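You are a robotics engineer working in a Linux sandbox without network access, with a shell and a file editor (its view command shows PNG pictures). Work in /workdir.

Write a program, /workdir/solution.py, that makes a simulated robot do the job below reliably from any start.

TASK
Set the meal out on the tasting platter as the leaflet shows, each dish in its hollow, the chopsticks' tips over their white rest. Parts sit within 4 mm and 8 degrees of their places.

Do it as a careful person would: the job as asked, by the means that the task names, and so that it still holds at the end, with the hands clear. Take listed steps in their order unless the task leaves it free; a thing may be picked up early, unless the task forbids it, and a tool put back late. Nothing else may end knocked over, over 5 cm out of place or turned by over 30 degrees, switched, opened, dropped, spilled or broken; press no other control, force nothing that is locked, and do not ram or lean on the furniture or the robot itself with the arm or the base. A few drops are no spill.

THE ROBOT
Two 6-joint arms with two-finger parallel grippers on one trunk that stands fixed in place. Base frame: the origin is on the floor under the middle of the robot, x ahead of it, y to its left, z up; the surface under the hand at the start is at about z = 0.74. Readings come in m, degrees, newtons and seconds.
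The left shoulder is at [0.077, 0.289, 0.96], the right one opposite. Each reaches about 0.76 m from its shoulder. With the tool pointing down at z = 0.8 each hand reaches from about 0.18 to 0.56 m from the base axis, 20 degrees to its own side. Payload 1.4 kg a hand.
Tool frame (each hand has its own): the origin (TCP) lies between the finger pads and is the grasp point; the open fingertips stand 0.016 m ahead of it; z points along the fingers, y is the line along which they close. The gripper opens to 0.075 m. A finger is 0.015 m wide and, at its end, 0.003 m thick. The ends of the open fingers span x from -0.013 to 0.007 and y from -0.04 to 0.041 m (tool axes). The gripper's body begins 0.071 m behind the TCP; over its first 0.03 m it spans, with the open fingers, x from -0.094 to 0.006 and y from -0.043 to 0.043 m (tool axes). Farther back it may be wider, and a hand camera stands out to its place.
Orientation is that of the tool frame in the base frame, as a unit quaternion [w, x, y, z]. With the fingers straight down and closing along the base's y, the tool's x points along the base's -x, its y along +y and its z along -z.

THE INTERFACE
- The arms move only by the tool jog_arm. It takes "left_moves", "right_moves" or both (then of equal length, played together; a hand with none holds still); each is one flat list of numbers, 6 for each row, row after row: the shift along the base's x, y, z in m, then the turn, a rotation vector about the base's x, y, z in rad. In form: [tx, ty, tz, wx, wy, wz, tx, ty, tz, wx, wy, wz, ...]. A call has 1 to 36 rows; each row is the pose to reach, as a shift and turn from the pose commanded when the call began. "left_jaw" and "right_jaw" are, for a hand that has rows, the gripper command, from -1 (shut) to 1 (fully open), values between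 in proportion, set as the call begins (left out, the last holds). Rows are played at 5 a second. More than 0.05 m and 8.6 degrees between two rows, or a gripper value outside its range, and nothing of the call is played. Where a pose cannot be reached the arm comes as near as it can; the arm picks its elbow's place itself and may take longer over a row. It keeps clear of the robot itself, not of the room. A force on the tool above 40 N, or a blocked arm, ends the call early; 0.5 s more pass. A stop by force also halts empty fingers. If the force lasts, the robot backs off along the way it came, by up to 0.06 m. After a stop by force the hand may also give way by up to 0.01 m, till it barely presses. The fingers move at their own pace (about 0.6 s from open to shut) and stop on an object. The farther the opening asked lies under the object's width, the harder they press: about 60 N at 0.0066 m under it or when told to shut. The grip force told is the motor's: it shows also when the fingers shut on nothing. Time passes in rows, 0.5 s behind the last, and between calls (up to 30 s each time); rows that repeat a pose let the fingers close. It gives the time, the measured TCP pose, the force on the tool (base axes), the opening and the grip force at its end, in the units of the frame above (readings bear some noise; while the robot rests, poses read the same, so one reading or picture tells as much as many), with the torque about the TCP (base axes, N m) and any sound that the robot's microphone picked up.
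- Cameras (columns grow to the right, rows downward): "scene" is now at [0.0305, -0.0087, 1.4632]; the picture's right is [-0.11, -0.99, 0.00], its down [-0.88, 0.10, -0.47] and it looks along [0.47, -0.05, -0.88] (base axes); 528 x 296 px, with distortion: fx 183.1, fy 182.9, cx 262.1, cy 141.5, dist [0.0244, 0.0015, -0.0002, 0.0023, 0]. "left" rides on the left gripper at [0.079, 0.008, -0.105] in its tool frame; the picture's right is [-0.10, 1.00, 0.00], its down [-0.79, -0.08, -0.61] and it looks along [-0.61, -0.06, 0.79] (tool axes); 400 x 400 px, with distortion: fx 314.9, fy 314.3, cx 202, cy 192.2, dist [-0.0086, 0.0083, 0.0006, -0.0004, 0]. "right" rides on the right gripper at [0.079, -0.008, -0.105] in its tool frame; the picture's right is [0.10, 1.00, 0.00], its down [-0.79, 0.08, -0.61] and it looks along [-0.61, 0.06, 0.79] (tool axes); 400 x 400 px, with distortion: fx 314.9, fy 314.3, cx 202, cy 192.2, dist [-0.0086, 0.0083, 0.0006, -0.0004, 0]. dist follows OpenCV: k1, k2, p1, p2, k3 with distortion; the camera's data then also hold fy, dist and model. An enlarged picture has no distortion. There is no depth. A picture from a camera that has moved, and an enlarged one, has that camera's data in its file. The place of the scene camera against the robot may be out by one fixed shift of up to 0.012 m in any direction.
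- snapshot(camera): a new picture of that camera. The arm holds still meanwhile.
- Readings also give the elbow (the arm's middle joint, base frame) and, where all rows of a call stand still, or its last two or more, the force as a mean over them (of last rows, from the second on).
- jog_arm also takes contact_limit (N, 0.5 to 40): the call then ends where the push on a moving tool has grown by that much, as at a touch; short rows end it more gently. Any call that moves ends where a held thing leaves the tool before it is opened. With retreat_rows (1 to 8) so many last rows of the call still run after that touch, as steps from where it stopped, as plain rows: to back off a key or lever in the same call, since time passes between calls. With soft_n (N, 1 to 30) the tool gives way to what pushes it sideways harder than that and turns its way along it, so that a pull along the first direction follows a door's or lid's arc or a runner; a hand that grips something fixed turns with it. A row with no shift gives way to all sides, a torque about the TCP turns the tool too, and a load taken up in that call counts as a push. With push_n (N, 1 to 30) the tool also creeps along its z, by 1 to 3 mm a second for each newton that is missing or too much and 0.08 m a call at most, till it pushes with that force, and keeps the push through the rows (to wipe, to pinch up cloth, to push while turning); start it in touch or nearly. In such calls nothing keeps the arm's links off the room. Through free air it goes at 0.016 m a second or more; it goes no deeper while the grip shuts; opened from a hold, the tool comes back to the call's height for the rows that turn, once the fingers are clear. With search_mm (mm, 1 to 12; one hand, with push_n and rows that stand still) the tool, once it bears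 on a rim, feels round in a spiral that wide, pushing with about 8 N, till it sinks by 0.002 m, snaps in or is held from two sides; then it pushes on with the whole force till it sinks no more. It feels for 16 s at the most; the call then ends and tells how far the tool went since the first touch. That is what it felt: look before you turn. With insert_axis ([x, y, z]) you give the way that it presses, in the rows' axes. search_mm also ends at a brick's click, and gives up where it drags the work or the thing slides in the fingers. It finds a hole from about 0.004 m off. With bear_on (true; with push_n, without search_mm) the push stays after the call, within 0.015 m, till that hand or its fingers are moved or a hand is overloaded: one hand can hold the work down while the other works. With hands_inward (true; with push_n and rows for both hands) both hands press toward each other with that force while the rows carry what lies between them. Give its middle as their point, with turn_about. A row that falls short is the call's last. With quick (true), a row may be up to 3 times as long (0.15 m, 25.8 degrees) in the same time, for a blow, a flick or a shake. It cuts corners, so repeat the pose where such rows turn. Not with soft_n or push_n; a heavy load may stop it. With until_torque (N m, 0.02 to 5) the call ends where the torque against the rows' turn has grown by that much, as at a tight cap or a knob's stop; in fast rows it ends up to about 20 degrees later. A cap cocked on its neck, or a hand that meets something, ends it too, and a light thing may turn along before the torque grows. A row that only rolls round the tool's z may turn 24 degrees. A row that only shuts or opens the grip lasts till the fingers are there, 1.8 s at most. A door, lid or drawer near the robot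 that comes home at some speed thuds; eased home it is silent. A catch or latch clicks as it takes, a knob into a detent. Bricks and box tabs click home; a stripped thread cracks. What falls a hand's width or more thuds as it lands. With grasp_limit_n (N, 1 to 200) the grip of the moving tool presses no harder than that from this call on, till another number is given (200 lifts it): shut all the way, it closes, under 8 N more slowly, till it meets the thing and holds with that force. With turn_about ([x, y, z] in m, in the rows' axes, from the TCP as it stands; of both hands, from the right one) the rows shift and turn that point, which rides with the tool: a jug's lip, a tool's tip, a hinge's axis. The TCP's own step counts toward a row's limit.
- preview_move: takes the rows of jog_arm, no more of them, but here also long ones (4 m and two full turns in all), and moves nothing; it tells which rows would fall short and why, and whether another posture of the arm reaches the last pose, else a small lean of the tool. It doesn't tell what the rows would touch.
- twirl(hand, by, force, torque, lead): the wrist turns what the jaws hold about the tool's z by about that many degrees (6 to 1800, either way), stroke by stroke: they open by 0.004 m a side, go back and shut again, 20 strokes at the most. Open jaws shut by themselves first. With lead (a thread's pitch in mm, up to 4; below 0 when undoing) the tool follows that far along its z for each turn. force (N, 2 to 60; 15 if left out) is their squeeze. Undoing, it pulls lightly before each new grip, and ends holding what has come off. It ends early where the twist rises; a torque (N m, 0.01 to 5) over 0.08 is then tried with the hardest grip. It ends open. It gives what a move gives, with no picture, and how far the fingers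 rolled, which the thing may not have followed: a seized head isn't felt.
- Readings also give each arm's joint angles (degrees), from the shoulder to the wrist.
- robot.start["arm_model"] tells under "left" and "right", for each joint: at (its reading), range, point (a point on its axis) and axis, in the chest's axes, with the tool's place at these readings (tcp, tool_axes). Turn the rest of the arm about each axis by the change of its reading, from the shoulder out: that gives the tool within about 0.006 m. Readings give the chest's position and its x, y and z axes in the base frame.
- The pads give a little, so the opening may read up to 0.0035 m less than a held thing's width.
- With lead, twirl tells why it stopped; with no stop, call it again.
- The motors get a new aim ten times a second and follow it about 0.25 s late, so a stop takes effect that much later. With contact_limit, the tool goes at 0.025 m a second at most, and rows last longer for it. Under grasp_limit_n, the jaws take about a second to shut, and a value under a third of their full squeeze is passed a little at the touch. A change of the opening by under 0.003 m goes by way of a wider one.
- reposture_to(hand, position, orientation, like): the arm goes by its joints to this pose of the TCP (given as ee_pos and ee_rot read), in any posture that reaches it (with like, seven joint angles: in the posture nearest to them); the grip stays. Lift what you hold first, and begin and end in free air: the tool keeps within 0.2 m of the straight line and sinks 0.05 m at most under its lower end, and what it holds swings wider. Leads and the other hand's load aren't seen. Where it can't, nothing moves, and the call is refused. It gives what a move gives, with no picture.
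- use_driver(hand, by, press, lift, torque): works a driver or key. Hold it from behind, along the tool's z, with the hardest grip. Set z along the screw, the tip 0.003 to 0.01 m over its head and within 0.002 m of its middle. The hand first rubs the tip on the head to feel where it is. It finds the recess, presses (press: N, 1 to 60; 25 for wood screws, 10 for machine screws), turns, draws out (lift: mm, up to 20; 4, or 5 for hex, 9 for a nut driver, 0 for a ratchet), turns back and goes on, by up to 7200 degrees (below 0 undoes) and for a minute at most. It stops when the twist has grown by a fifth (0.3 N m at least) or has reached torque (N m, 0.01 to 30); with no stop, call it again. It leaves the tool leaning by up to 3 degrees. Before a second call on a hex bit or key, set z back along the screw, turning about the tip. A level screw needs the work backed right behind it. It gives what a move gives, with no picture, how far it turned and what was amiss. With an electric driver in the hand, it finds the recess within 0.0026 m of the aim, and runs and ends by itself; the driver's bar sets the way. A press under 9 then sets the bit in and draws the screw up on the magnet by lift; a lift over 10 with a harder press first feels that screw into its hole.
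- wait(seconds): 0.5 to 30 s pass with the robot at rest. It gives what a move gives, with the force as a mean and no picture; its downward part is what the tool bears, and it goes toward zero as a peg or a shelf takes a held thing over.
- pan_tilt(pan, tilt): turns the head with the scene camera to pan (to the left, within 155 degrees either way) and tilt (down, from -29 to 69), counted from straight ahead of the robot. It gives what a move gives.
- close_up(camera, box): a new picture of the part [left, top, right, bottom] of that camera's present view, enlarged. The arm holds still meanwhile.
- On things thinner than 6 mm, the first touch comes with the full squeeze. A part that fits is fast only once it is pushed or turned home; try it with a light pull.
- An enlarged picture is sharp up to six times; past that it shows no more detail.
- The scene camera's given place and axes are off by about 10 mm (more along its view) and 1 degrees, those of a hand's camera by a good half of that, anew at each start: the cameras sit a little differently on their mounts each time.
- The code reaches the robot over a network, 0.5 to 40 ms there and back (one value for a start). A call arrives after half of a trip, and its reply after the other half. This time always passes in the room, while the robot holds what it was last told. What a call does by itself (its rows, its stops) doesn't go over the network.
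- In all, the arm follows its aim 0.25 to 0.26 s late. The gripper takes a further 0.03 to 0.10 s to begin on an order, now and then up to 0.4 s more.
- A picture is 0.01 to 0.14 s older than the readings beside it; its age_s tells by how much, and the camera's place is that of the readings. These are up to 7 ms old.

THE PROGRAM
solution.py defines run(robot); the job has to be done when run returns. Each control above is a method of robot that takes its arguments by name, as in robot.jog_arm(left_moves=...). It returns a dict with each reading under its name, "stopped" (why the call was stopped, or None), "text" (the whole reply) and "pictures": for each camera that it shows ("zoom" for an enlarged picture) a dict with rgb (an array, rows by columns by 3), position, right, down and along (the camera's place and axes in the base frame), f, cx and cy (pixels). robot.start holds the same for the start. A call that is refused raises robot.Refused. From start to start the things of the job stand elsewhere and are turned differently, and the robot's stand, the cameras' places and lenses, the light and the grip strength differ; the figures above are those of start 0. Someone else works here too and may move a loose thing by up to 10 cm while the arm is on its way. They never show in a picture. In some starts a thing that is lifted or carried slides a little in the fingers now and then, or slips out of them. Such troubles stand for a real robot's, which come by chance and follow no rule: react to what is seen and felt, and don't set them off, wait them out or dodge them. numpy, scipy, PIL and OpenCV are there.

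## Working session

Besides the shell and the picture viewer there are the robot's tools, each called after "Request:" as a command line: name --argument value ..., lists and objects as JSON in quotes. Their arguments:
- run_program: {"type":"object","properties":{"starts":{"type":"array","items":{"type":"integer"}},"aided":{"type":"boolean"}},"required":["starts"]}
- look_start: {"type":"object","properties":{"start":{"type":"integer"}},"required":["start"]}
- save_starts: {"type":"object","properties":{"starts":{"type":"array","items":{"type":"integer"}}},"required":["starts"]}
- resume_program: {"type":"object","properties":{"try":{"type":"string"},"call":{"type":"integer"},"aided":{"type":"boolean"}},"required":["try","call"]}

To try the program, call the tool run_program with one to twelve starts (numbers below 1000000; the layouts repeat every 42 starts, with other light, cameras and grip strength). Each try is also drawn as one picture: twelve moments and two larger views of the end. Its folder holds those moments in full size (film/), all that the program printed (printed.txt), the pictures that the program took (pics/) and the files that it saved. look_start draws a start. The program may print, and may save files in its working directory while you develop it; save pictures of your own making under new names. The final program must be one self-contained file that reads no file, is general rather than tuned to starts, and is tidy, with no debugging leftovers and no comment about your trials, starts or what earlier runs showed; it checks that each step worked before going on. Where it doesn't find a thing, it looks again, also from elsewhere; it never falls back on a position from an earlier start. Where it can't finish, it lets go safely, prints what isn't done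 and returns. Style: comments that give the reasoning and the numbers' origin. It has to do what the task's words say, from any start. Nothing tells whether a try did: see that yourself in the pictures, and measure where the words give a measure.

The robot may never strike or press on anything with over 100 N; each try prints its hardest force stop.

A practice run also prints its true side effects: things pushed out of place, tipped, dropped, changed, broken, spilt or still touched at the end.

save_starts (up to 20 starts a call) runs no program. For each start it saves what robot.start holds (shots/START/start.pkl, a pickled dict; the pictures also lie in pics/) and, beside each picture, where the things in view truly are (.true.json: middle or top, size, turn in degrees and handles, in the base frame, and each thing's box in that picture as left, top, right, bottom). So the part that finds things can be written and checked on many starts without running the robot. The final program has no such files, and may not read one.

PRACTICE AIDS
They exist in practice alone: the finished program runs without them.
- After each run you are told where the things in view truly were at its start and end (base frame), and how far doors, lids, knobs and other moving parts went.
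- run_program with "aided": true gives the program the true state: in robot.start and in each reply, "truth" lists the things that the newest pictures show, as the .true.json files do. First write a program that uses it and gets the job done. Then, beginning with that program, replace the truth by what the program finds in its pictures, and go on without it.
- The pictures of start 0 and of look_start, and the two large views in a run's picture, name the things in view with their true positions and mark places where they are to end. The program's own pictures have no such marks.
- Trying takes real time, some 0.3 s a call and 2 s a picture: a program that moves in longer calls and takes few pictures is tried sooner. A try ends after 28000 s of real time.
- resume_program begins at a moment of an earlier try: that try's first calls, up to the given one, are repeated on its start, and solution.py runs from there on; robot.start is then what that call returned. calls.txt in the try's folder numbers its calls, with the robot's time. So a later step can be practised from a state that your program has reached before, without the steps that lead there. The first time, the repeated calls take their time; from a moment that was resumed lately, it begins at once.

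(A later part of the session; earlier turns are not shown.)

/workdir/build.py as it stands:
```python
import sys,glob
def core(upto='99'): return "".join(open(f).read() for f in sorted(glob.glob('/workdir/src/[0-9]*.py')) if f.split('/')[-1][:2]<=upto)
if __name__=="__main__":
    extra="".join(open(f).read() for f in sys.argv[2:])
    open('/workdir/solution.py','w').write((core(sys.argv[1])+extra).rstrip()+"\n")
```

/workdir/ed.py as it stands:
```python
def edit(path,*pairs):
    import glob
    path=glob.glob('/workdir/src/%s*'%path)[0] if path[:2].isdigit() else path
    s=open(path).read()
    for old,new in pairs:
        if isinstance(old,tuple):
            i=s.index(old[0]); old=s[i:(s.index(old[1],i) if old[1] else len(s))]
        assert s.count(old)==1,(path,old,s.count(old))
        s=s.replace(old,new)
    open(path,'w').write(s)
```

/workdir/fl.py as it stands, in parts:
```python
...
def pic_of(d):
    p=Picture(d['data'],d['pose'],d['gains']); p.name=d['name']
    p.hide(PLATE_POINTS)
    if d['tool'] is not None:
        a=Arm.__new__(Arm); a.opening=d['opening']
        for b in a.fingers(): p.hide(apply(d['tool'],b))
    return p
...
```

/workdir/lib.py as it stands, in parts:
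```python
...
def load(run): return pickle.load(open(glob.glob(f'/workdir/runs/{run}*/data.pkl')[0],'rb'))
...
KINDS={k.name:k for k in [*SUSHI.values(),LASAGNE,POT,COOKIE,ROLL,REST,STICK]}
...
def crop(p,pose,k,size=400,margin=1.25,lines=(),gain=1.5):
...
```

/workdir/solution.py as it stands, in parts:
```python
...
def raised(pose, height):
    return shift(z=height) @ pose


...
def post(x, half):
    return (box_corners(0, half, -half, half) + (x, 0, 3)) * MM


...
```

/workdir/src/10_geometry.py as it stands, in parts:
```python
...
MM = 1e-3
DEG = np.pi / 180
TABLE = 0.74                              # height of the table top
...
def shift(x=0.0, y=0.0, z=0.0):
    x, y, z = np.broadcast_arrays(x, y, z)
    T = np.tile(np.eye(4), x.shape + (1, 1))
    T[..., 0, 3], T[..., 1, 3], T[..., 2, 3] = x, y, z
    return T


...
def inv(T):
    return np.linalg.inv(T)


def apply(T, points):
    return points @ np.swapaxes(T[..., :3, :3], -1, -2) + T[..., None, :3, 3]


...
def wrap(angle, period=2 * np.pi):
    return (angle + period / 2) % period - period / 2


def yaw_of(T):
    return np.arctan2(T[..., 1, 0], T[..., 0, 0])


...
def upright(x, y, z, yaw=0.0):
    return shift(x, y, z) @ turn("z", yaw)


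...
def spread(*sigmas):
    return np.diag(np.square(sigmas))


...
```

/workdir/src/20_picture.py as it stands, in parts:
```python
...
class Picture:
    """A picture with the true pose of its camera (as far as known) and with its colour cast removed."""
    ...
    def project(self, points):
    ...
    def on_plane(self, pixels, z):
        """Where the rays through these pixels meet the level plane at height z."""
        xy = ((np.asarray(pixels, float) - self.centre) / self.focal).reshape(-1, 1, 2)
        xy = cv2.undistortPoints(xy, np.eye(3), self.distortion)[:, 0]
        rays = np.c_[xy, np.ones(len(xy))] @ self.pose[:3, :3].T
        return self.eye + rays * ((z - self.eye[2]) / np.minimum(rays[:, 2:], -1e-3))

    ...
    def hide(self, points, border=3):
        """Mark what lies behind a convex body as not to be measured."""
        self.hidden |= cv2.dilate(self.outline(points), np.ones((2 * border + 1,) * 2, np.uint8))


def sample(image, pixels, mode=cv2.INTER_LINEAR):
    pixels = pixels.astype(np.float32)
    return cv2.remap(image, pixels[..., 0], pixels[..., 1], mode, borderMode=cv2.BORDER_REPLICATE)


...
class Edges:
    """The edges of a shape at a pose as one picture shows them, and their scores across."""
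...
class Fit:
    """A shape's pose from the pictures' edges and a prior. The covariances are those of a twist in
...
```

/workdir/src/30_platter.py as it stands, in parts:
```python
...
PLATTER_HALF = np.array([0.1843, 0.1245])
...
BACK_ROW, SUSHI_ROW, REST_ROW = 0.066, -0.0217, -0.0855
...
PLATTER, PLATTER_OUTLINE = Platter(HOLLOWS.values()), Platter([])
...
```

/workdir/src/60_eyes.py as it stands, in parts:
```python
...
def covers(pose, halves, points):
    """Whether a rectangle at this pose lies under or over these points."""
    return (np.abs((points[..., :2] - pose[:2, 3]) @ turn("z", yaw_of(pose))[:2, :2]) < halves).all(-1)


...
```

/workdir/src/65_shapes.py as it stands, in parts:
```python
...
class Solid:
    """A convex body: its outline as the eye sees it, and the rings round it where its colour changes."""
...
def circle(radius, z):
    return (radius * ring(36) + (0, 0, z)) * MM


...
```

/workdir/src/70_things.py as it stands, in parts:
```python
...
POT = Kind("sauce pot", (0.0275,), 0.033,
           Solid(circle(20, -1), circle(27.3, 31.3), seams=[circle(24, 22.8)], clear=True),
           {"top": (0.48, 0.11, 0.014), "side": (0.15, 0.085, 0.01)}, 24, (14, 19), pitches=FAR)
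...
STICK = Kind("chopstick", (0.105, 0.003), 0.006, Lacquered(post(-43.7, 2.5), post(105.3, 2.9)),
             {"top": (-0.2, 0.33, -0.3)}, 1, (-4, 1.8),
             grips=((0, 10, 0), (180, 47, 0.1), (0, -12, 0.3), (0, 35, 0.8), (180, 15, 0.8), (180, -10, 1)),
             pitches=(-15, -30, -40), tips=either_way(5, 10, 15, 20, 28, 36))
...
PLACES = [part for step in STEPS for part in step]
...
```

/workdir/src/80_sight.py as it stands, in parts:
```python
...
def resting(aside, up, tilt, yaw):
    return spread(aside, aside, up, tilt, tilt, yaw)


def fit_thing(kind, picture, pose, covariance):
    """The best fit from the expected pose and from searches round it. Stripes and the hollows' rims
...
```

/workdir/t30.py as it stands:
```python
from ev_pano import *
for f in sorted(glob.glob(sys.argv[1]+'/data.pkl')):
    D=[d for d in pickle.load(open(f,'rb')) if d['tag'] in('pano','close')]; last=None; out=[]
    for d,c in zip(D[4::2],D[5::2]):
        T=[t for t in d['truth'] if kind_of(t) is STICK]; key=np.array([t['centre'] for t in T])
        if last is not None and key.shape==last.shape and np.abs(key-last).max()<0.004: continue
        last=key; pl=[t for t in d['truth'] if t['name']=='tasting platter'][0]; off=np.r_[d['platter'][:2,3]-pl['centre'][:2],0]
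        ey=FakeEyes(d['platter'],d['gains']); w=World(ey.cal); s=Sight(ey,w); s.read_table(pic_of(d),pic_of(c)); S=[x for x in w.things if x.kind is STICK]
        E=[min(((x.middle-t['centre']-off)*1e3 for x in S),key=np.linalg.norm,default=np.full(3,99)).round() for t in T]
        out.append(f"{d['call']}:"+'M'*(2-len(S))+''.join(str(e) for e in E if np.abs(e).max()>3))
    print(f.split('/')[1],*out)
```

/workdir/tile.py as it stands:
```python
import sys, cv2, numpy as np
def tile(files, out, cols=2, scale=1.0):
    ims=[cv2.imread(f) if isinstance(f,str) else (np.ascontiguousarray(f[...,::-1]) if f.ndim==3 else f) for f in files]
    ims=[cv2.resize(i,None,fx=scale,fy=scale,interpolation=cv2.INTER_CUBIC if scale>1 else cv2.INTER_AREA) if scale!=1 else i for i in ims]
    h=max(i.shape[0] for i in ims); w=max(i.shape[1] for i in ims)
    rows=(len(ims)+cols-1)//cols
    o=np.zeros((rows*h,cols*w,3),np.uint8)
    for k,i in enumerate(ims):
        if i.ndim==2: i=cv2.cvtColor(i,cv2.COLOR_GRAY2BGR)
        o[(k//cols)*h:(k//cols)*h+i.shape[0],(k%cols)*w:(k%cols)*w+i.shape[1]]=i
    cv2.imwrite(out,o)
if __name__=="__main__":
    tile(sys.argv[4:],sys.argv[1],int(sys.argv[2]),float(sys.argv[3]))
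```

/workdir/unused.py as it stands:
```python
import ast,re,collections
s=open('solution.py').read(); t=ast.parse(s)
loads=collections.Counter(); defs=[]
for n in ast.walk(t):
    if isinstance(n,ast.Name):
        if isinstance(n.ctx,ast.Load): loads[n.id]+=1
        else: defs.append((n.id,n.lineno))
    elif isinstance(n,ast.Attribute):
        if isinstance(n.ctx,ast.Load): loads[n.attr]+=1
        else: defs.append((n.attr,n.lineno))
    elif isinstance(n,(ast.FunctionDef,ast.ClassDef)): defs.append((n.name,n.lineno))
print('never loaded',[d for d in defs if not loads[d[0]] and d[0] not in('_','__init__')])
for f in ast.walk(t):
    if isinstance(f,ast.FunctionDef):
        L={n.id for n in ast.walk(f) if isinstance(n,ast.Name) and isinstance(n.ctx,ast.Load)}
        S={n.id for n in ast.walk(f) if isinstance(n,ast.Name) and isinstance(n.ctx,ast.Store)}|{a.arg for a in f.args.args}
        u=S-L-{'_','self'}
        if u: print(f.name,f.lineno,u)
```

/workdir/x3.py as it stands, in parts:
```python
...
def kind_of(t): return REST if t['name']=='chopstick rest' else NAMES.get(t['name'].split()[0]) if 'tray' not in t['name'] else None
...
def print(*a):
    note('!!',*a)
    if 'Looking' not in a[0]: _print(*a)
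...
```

```bash
cd /workdir && cat src/40_calibration.py
```

```text
# ---------------------------------------------------------------- calibration

class Calibration:
    """One Kalman filter over all that the readings get wrong, fed by every view of the platter.

    It holds the platter's place, the scene camera's error and, for each arm: the error of
    its base, the joints' zero errors, their sag under the arm's weight, their play, a small rest
    that wanders with the posture, and the error of the camera's mount."""

    WANDER = np.array([0.06, 0.08, 0.1, 0.12, 0.1, 0.1]) * DEG
    # What one view cannot be trusted beyond, however many edges it has.
    VIEW_FLOOR = spread(0.25 * MM, 0.25 * MM, 0.5 * MM, 0.1 * DEG, 0.1 * DEG, 0.06 * DEG)

    def __init__(self):
        blocks = {"platter": (np.zeros(3), [0.05, 0.05, 10 * DEG]),
                  "scene": (np.zeros(6), [0.014] * 3 + [1.2 * DEG] * 3)}
        for side in SIDE:
            blocks[side, "base"] = ([3 * MM, 0, -6 * MM, 0, -1.1 * DEG, 0], [9 * MM, 3 * MM, 3 * MM] + [0.4 * DEG] * 3)
            blocks[side, "zero"] = (np.array([0, 0.6, -0.7, 0, 0, 0]) * DEG,
                                    np.array([0.3, 0.7, 0.7, 2.5, 1.2, 2.5]) * DEG)
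            blocks[side, "sag"] = (np.array([0.3, 0.55, 0.75, 0.85]) * DEG, np.array([0.12, 0.3, 0.2, 0.2]) * DEG)
            blocks[side, "play"] = (np.array([0.19, 0.06, 0.04, 0.05, 0.11, 0.06]) * DEG, np.full(6, 0.04 * DEG))
            blocks[side, "wander"] = (np.zeros(6), self.WANDER)
            blocks[side, "mount"] = (np.zeros(6), [0.006] * 3 + [0.5 * DEG] * 3)
        self.x = np.concatenate([mean for mean, _ in blocks.values()])
        self.P = spread(*np.concatenate([sigma for _, sigma in blocks.values()]))
        ends = np.cumsum([len(mean) for mean, _ in blocks.values()])
        self.at = {name: slice(end - len(blocks[name][0]), end) for name, end in zip(blocks, ends)}

    def part(self, name, x=None):
        return (self.x if x is None else x)[..., self.at[name]]

    def platter(self, x=None):
        px, py, yaw = np.moveaxis(self.part("platter", x), -1, 0)
        return upright(px, py, TABLE, yaw)

    def joint_error(self, side, q, slack, x=None):
        slope = q[..., 1:4].sum(-1)
        # How far upper arm, forearm and hand stand out from the joints that carry them.
        upper, fore = np.sin(q[..., 1]), np.sin(q[..., 1] + q[..., 2] - ELBOW_CRANK)
        hand = np.sin(slope) * np.cos(q[..., 4])
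        load = np.stack([upper + 0.6 * fore + 0.18 * hand, fore + 0.3 * hand, hand,
                         np.cos(slope) * np.sin(q[..., 4])], -1)
        error = (self.part((side, "zero"), x) + self.part((side, "wander"), x)
                 - self.part((side, "play"), x) * slack + 0 * q)
        error[..., 1:5] += self.part((side, "sag"), x) * load
        return error

    def base(self, side, x=None):
        return shift(*shoulder(side)) @ twist(self.part((side, "base"), x)) @ shift(*-shoulder(side))

    def tool(self, side, q, slack, x=None):
        return self.base(side, x) @ forward(side, q + self.joint_error(side, q, slack, x))

    def mount(self, side, x=None):
        return camera_mount(side) @ twist(self.part((side, "mount"), x))

    def joints(self, side, pose, slack=0.0, least_bend=0.0):
        """The readings at which the tool truly has this pose."""
        true = inverse(side, inv(self.base(side)) @ pose, least_bend)
        return true - self.joint_error(side, true - self.joint_error(side, true, slack), slack)

    def jacobian(self, model, x):
        """How the twist of a pose (or a plain vector) that model(x) gives changes with the state."""
        now, near = model(x), model(x + 1e-6 * np.eye(len(x)))
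        return (untwist(inv(now) @ near) if now.ndim == 2 else near - now).T / 1e-6

    def doubt(self, model):
        H = self.jacobian(model, self.x)
        return H @ self.P @ H.T + self.VIEW_FLOOR

    def learn_pose(self, model, pose, covariance):
        """Take in a pose that was fitted with doubt(model) as its prior."""
        x = self.x
        for _ in range(3):
            H = self.jacobian(model, x)
            S = H @ self.P @ H.T + self.VIEW_FLOOR
            gain = self.P @ H.T @ np.linalg.inv(S)
            x = self.x + gain @ (untwist(inv(model(x)) @ pose) + H @ (x - self.x))
        values, vectors = np.linalg.eigh(S - covariance)
        root = gain @ vectors * np.sqrt(np.maximum(values, 0))
        self.x, self.P = x, self.P - root @ root.T

    def learn_values(self, model, values, noise):
        """Take in measured values, unless they lie over five sigma from what is expected."""
        x = self.x
        for _ in range(3):
            H = self.jacobian(model, x)
            weight = np.linalg.inv(H @ self.P @ H.T + noise ** 2 * np.eye(len(values)))
            surprise = values - model(x) + H @ (x - self.x)
            gain = self.P @ H.T @ weight
            x = self.x + gain @ surprise
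        if surprise @ weight @ surprise > 25:
            return False
        self.x, self.P = x, self.P - gain @ H @ self.P
        self.P = (self.P + self.P.T) / 2
        return True

    def forget(self, name, keep, sigmas):
        at = self.at[name]
        self.P[at] *= keep
        self.P[:, at] *= keep
        self.P[at, at] += (1 - keep ** 2) * spread(*sigmas)

    def moved(self, side, travel):
        """After some 15 degrees of joint travel, the wandering part is a new one."""
        keep = np.exp(-travel / (15 * DEG))
        self.x[self.at[side, "wander"]] *= keep
        self.forget((side, "wander"), keep, self.WANDER)

    def loosen(self, name, sigmas):
        self.P[self.at[name], self.at[name]] += spread(*sigmas)

    def loosen_platter(self, sigma):
        """The platter lies loose, so it may have slid since it was last seen."""
        self.loosen("platter", (sigma, sigma, sigma / 0.2))

    def put_platter(self, pose, sigma):
        self.x[self.at["platter"]] = pose[0, 3], pose[1, 3], yaw_of(pose)
        self.forget("platter", 0.0, [sigma, sigma, sigma / 0.2])
```

```bash
cd /workdir && cat > t37.py <<'E'
from lib import *
import json,os
from PIL import Image
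ims=[]
for d in sorted(glob.glob(sys.argv[1])):
    f=sorted(glob.glob(d+'/pics/*zoom*.png'))[-7]; J=json.load(open(f[:-3]+'json')); J['rgb']=np.array(Image.open(f).convert('RGB'))
    pose=shift(*J['position']); pose[:3,:3]=Rotation.from_matrix(np.c_[J['right'],J['down'],J['along']]).as_matrix()
    rgb=J['rgb'].astype(float); g=np.median(rgb[-12:].reshape(-1,3),0); p=Picture(J,pose,g.mean()/g)
    c=p.on_plane(p.size[None]/2,TABLE+0.02)[0]; doubt=spread(15*MM,15*MM,15*MM,1.5*DEG,1.5*DEG,6*DEG)
    P=Fit(PLATTER_OUTLINE,[p],upright(c[0]+0.02,c[1],TABLE,-np.pi/2),doubt,reaches=(40,25,15,8,4)).pose
    for k,pl in PLACES: p.hide(apply(P@pl,k.hull))
    fit=Fit(PLATTER,[p],P,doubt); P=fit.pose; p.hidden[:]=0; out=[]
    for k,pl in PLACES:
        q=fit_thing(k,p,P@pl,resting(4*MM,.5*MM,.7*DEG,2*DEG)); out.append((inv(P@pl)@q.pose)[0,3]*1e3)
    print(d[-3:],round(fit.share,2),np.round(out,1))
    if d[-3:] in sys.argv[2:]:
        xs=np.arange(-0.06,0.12,0.000125); ys=REST_ROW-np.arange(-0.022,0.022,0.000125)
        im=np.uint8(np.clip(1.5*sample(p.raw,p.project(apply(P,np.stack(np.broadcast_arrays(xs,ys[:,None],0.042),-1))),cv2.INTER_CUBIC),0,255))
        for x in(-0.0437,0.1053): im[::3,np.abs(xs-x).argmin()]=(0,0,255)
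        ims.append(im)
tile(ims,'my/t1.png',1,1)
E
python3 t37.py 'runs/052*' 158 160 164
```

```text
158 1.0 [-0.9 -0.4  0.6 -0.5  1.8  0.2  1.3  0.   0.6 -0.6  0.9  2.4  0.6]
159 1.0 [ 0.6 -0.3 -0.1 -0.5  0.4  2.3  0.7 -0.4 -0.9 -0.1  0.   0.4  0.2]
160 1.0 [-0.5  0.5 -1.1 -0.6  0.8 -0.5  0.8  0.4  0.1 -0.4 -0.4  1.5  2.4]
161 1.0 [-0.2 -1.3  0.5 -0.9 -0.5  0.9  1.6  1.6 -0.2  0.5  0.2 -1.9 -2.3]
162 1.0 [ 0.  -0.5 -1.5  1.  -0.4 -1.5  0.   1.3 -1.1 -0.5  0.1 -1.1 -1.6]
163 1.0 [-0.5  0.8 -0.4 -0.1 -0.5 -0.1  1.1 -0.7 -1.1  0.7 -0.5 -2.4 -2. ]
164 1.0 [-0.1 -0.1  0.4 -0.1 -0.9  1.1  1.6  0.6 -0.3 -1.2 -0.6 -2.3 -1. ]
165 1.0 [-0.3 -0.9 -1.  -0.2  0.6  1.7  1.9  0.9  0.1 -0.2  0.6 -1.9 -0.8]
166 1.0 [-0.  -1.7  0.4  0.   1.8  0.9  0.4  1.5  0.3  1.1 -0.3 -1.3 -0.3]
167 1.0 [ 0.  -0.3  0.1  0.5 -1.2  1.  -0.4 -0.5 -0.1  0.2 -1.3 -1.9 -2.4]
168 1.0 [-0.1 -1.5  0.3  0.2  0.2  0.8  0.5  1.6  0.2 -1.4  1.  -1.6 -1.4]
169 1.0 [ 0.9  0.7 -0.4 -0.4 -0.7 -0.2 -1.1  1.3 -1.   0.1 -1.3  0.2 -1.4]
```

View /workdir/my/t1.png

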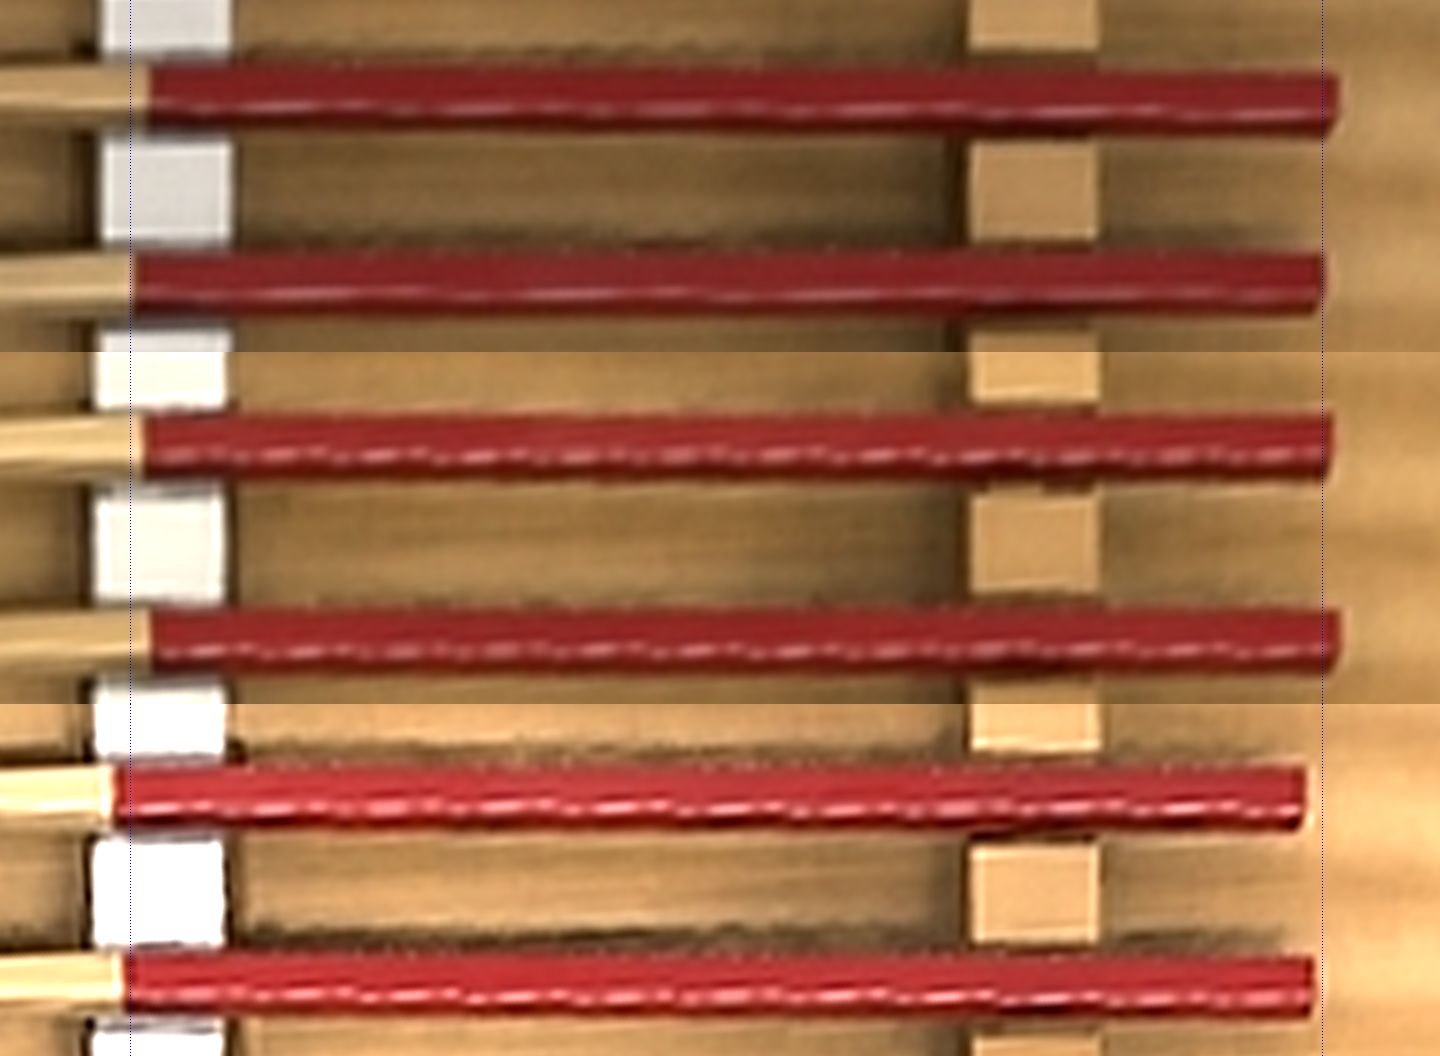

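```bash
cd /workdir && cat > t38.py <<'E'
from ev_pano import *
# true minus measured, in the platter's frame, for all that sits at its place in the last close-up of each aided run
B=collections.defaultdict(list)
for f in sorted(glob.glob('runs/*/data.pkl')):
    D=[d for d in pickle.load(open(f,'rb')) if d['tag']=='close']
    if not D: continue
    d=D[-1]; pl=[t for t in d['truth'] if t['name']=='tasting platter']
    if not pl: continue
    P=d['platter']; yaw=pl[0]['yaw']*DEG; Q=upright(*pl[0]['centre'][:2],TABLE,yaw+np.clip(wrap(yaw_of(P)-yaw),-.5*DEG,.5*DEG)); row=[]
    for name,pose in d['things']:
        k=KINDS[name]; m=(inv(P)@pose@k.middle)[:3]
        if min(np.linalg.norm(m-(p@k.middle)[:3]) for kk,p in PLACES if kk is k)>0.005: continue
        e=min([(inv(Q)@(*t['centre'],1))[:3]-m for t in d['truth'] if kind_of(t) is k],key=np.linalg.norm,default=np.ones(3))*1e3
        if np.linalg.norm(e)<6: B[name].append(e); row+=[e[:2].round(1)]*(k is STICK)
    if row: print(f.split('/')[1],'%.1f %.0f'%(yaw_of(P)/DEG,yaw/DEG),*row)
for n,e in B.items(): print(n,len(e),np.mean(e,0).round(1),np.std(e,0).round(1))
print([t for t in d['truth'] if kind_of(t) is STICK][0],pl[0])
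E
python3 t38.py; python3 - <<'E'
import numpy as np
R=[(487,-95,-92,413,-96,390,-94,2.4,.6),(524,-100,-94,449,-96,426,-94,.4,.2),(520,-92,-94,447,-90,422,-90,1.5,2.4),(429,-48,-94,356,-42,331,-40,-1.9,-2.3),(478,-41,-81,405,-53,382,-56,-1.1,-1.6),(497,-96,-90,423,-95,399,-96,-2.4,-2),(473,-48,-93,400,-44,376,-44,-2.3,-1),(475,-49,-86,402,-52,378,-55,-1.9,-.8),(481,-13,-90,408,-13,384,-14,-1.3,-.3),(415,48,-89,342,48,317,48,-1.9,-2.4),(504,-111,-92,430,-108,407,-107,-1.6,-1.4),(471,57,-85,398,49,373,49,.2,-1.4)]
E=[]
for x,y,a,x1,y1,x2,y2,m1,m2 in R:
    u=np.array([np.cos(np.radians(a)),np.sin(np.radians(a))]); E.append([u@(x1-x,y1-y)-m1,u@(x2-x,y2-y)-m2])
print(np.round(E,1).tolist(),np.mean(E),np.std(E))
E
```

```text
040_start25 -88.2 -89 [0.6 1.4] [0.5 0.8]
040_start41 -88.8 -89 [0.5 0.5] [ 0.4 -0. ]
040_start83 -88.7 -89 [-0.2  0.9] [-0.3 -0. ]
046_start1 -85.2 -85 [1.1 0.6] [0.6 0.3]
046_start4 -90.5 -90 [0.8 0.4] [0.5 0.6]
046_start8 -84.3 -85 [0.6 0.6] [ 0.6 -0.2]
047_start2 -89.9 -90 [1.1 0.6] [1.2 0.9]
047_start3 -92.8 -93 [0.  0.7] [0.5 1. ]
047_start5 -91.1 -91 [0.8 0.1] [1.2 0.2]
047_start6 -92.2 -93 [ 0.3 -0.1] [ 0.3 -0.4]
048_start150 -93.2 -94 [0.8 0.2] [0.6 0.7]
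048_start152 -94.5 -94 [1.3 0.7] [1.4 0.7]
048_start156 -85.7 -86 [-0.2  1.1] [0.2 0.3]
049_start12 -90.1 -90 [1.4 1.5]
049_start7 -89.4 -90 [1.2 0.9]
049_start9 90.3 90 [ 0.7 -1.7] [ 1.1 -1.6]
050_start26 -94.6 -94 [1.1 0.5]
050_start5 -91.2 -91 [1.6 0.4]
050_start7 -89.4 -90 [0.6 0.8] [0.8 0.7]
050_start9 90.4 90 [ 0.4 -1.1]
051_start12 -90.1 -90 [0.5 0.8] [0.8 0.6]
051_start25 -88.0 -89 [-0.2  1. ] [0.1 1.5]
051_start26 -94.6 -94 [1.5 0.8] [1.6 1.1]
051_start3 -92.9 -93 [0.5 1.1] [0.7 1.3]
051_start41 -88.8 -89 [0.3 0.7] [-0.1  0.3]
051_start9 90.4 90 [ 0.8 -1.6] [ 0.3 -1.5]
lasagne 11 [-0.5  0.   0.1] [0.4 0.5 0. ]
summer roll 14 [-0.1  0.4  0. ] [0.4 0.5 0. ]
sauce pot 11 [-0.3  1.4 -0.5] [0.4 0.4 0. ]
cookie 14 [ 0.6  0.4 -0. ] [0.4 0.5 0. ]
sesame sushi 20 [ 0.  -0.1 -0.5] [0.5 0.5 0. ]
nori sushi 20 [-0.4  0.4 -0.5] [0.9 0.8 0. ]
cucumber sushi 20 [-0.5  0.  -0.5] [0.7 0.7 0. ]
chopstick 47 [0.7 0.4 0.1] [0.5 0.8 0.1]
white rest 27 [-0.  -0.4  0. ] [0.8 0.6 0. ]
{'name': 'red chopstick', 'centre': [0.617, -0.077, 0.78], 'size': [0.21, 0.006, 0.006], 'yaw': 90.0, 'tilt': 0, 'foot_top_z': [0.777, 0.783]} {'name': 'tasting platter', 'centre': [0.519, -0.077, 0.76], 'size': [0.37, 0.25, 0.041], 'yaw': 90.0, 'tilt': 0, 'foot_top_z': [0.74, 0.781]}
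[[1.2, 1.8], [0.8, 0.7], [1.6, 2.4], [1.0, 1.2], [1.5, 1.4], [1.4, 2.0], [2.1, 2.1], [-0.2, 0.0], [1.3, 1.3], [0.6, 0.7], [1.2, 0.8], [1.4, 0.8]] 1.214229879845195 0.6220216262568958
```

```bash
cd /workdir && cat > t39.py <<'E'
from ev_pano import *
C=[];H=[]
for f in sorted(glob.glob('runs/*/data.pkl')):
    A=pickle.load(open(f,'rb')); D=[d for d in A if d['tag']=='close']
    if not D: continue
    d=D[-1]; pl=[t for t in d['truth'] if t['name']=='tasting platter']; t=[t for t in d['truth'] if kind_of(t) is POT]
    if not pl or not t or abs(t[0]['centre'][2]-0.774)>0.0015: continue
    P=d['platter']; yaw=pl[0]['yaw']*DEG; Q=upright(*pl[0]['centre'][:2],TABLE,yaw+np.clip(wrap(yaw_of(P)-yaw),-.5*DEG,.5*DEG))
    m=inv(Q)@(*t[0]['centre'],1); C.append((d,P@shift(m[0],m[1],0.018))); print(m[:3]*1e3,end=' ')
    for h in [h for h in A if h['tag']=='held' and h['kind']=='sauce pot' and covers(h['platter'],PLATTER_HALF,h['guess'][:3,3])][-1:]:
        t=[t for t in h['truth'] if kind_of(t) is POT]
        if t and t[0]['tilt']<4: m=inv(Q)@(*t[0]['centre'],1); H.append((h,h['platter']@shift(m[0],m[1],m[2]-0.0165)))
pickle.dump((C,H),open('my/pots.pkl','wb')); print()
ims=[]
for d,pose in C[:4]+H[:4]:
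    p=pic_of(d); ims.append(crop(p,pose,POT,330,1.3,[(Edges(POT.shape,pose,p,1).pixels,(0,0,255))]))
tile(ims,'my/t1.png',4,1)
for a in [(20,-1,27.3,31.3,24,22.8),(20,-1,27.3,30.3,24,21.8),(20.5,-1,27.3,30.3,24,21),(21,-1,27.3,30.5,24,21.5)]:
    POT.shape=Solid(circle(*a[:2]),circle(*a[2:4]),seams=[circle(*a[4:])],clear=True); out=[]
    for S,cov in((C,resting(4*MM,.5*MM,.7*DEG,6*DEG)),(H,resting(1.2*MM,1*MM,1*DEG,1*DEG))):
        F=[fit_thing(POT,pic_of(d),pose,cov) for d,pose in S]; E=np.array([(inv(pose)@f.pose@POT.middle-POT.middle)[:3]*1e3 for f,(d,pose) in zip(F,S)]); out+=[len(E),E.mean(0).round(1),E.std(0).round(1),round(np.mean([f.share for f in F]),2)]
    print(a,*out)
E
python3 t39.py
```

```text
[-50.13  66.9   34.  ] [-47.77  67.89  34.  ] [-48.26  67.29  34.  ] [-48.66  66.01  34.  ] [-48.49  66.14  34.  ] [-48.48  68.27  34.  ] [-49.2   66.85  34.  ] [-46.57  65.6   34.  ] [-47.25  68.24  34.  ] [-48.44  67.41  34.  ] [-49.11  66.88  34.  ] 
(20, -1, 27.3, 31.3, 24, 22.8) 11 [ 0.3 -1.4  0. ] [0.4 0.4 0. ] 0.89 11 [ 0.4 -0.5 -0.5] [0.6 0.6 0.4] 0.87
(20, -1, 27.3, 30.3, 24, 21.8) 11 [ 0.3 -0.8  0. ] [0.4 0.4 0. ] 0.89 11 [ 0.6 -0.9  0.4] [0.7 0.6 0.5] 0.84
(20.5, -1, 27.3, 30.3, 24, 21) 11 [ 0.2 -0.5  0. ] [0.4 0.4 0. ] 0.88 11 [ 0.3 -0.2  0.4] [0.5 0.7 0.4] 0.71
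(21, -1, 27.3, 30.5, 24, 21.5) 11 [ 0.2 -0.6 -0. ] [0.4 0.4 0. ] 0.88 11 [ 0.1  0.5 -0.1] [0.6 0.9 0.3] 0.81
```

View /workdir/my/t1.png

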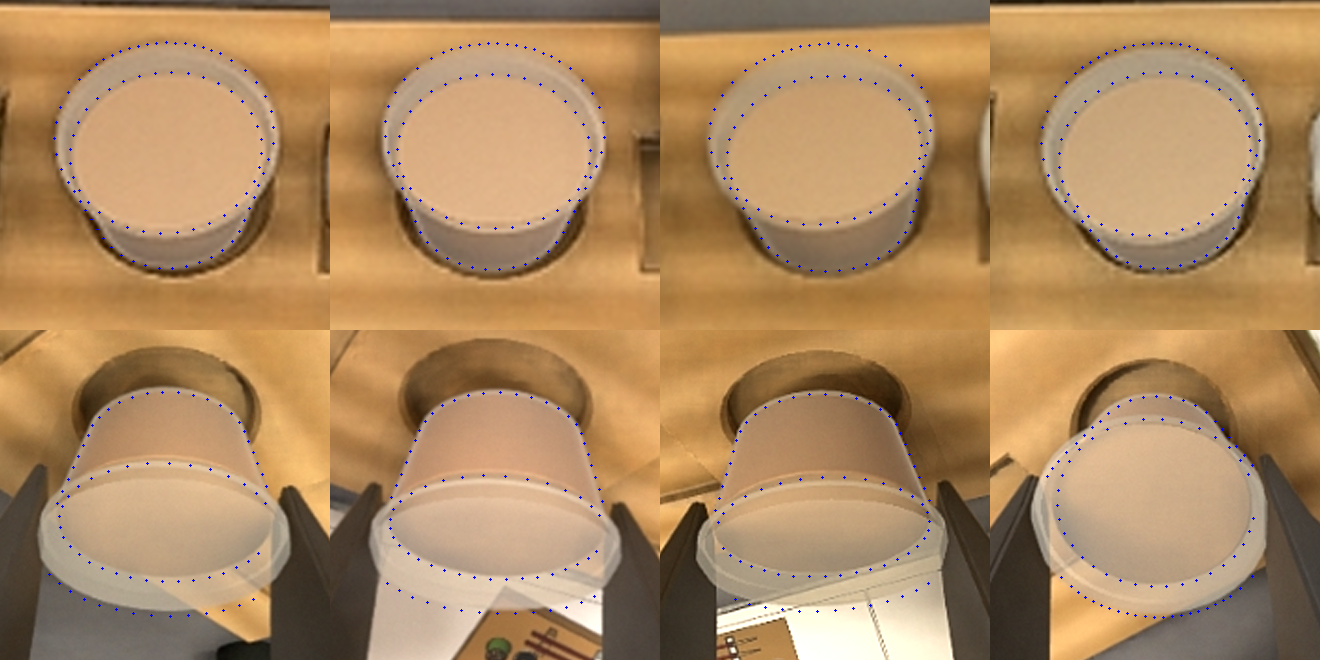

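```bash
cd /workdir && cat > /tmp/e.py <<'E'
from ed import edit
edit('70',("post(-43.7, 2.5), post(105.3, 2.9)","post(-44.6, 2.5), post(104.4, 2.9)"),
("RED_MIDDLE = 0.031 ","RED_MIDDLE = 0.03  "),
("circle(27.3, 31.3), seams=[circle(24, 22.8)]","circle(27.3, 30.8), seams=[circle(24, 22.3)]"),
("HOLLOW_FLOOR - MM * (kind is POT))     #","HOLLOW_FLOOR - 1.5 * MM * (kind is POT))     #"))
edit('30',("    OUTLINE, HOLLOW = 0, 1\n","    HOLLOW = 1                            # the kind of a hollow's edges; the outline's is 0\n"))
E
PYTHONPATH=. python3 /tmp/e.py; cat > t40.py <<'E'
from lib import *
C,H=pickle.load(open('my/pots.pkl','rb'))
print([t for t in C[0][0]['truth'] if kind_of(t) is POT])
for S,cov,dz in((C,resting(4*MM,.5*MM,.7*DEG,6*DEG),-.5),(H,resting(1.2*MM,1*MM,1*DEG,1*DEG),0)):
    F=[fit_thing(POT,pic_of(d),raised(pose,dz*MM),cov) for d,pose in S]; E=np.array([(inv(pose)@f.pose@POT.middle-POT.middle)[:3]*1e3 for f,(d,pose) in zip(F,S)]); print(len(E),E.mean(0).round(1),E.std(0).round(1),round(np.mean([f.share for f in F]),2))
E
python3 t40.py; python3 t30.py 'runs/051*'; python3 t37.py 'runs/052_start16[03]' 160 | cut -c1-100; python3 build.py 90 && awk 'length>120' solution.py; python3 unused.py; cp solution.py my/final_v5.py; cp -r src src_bak9
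```

```text
[{'name': 'peanut sauce pot', 'centre': [0.477, 0.05, 0.774], 'size': [0.055, 0.055, 0.033], 'yaw': 92.0, 'tilt': 0, 'foot_top_z': [0.758, 0.791]}]
11 [ 0.3 -0.7 -0.5] [0.4 0.4 0. ] 0.89
11 [ 0.5 -0.8 -0. ] [0.6 0.6 0.4] 0.86
051_start12 61: 116: 146:
051_start25 61: 120: 172:
051_start26 61: 126: 157:
051_start3 62: 116: 170:
051_start41 61: 143: 170:
051_start9 61: 127: 155:
160 1.0 [-0.5  0.5 -1.1 -0.6  0.8 -0.5  0.9  0.4  0.1 -0.4 -0.4  2.4  3.3]
163 1.0 [-0.5  0.8 -0.4 -0.1 -0.5 -0.1  1.1 -0.7 -1.1  0.7 -0.5 -1.5 -1.1]
never loaded []
score 933 {'kind'}
score 951 {'kind'}
```

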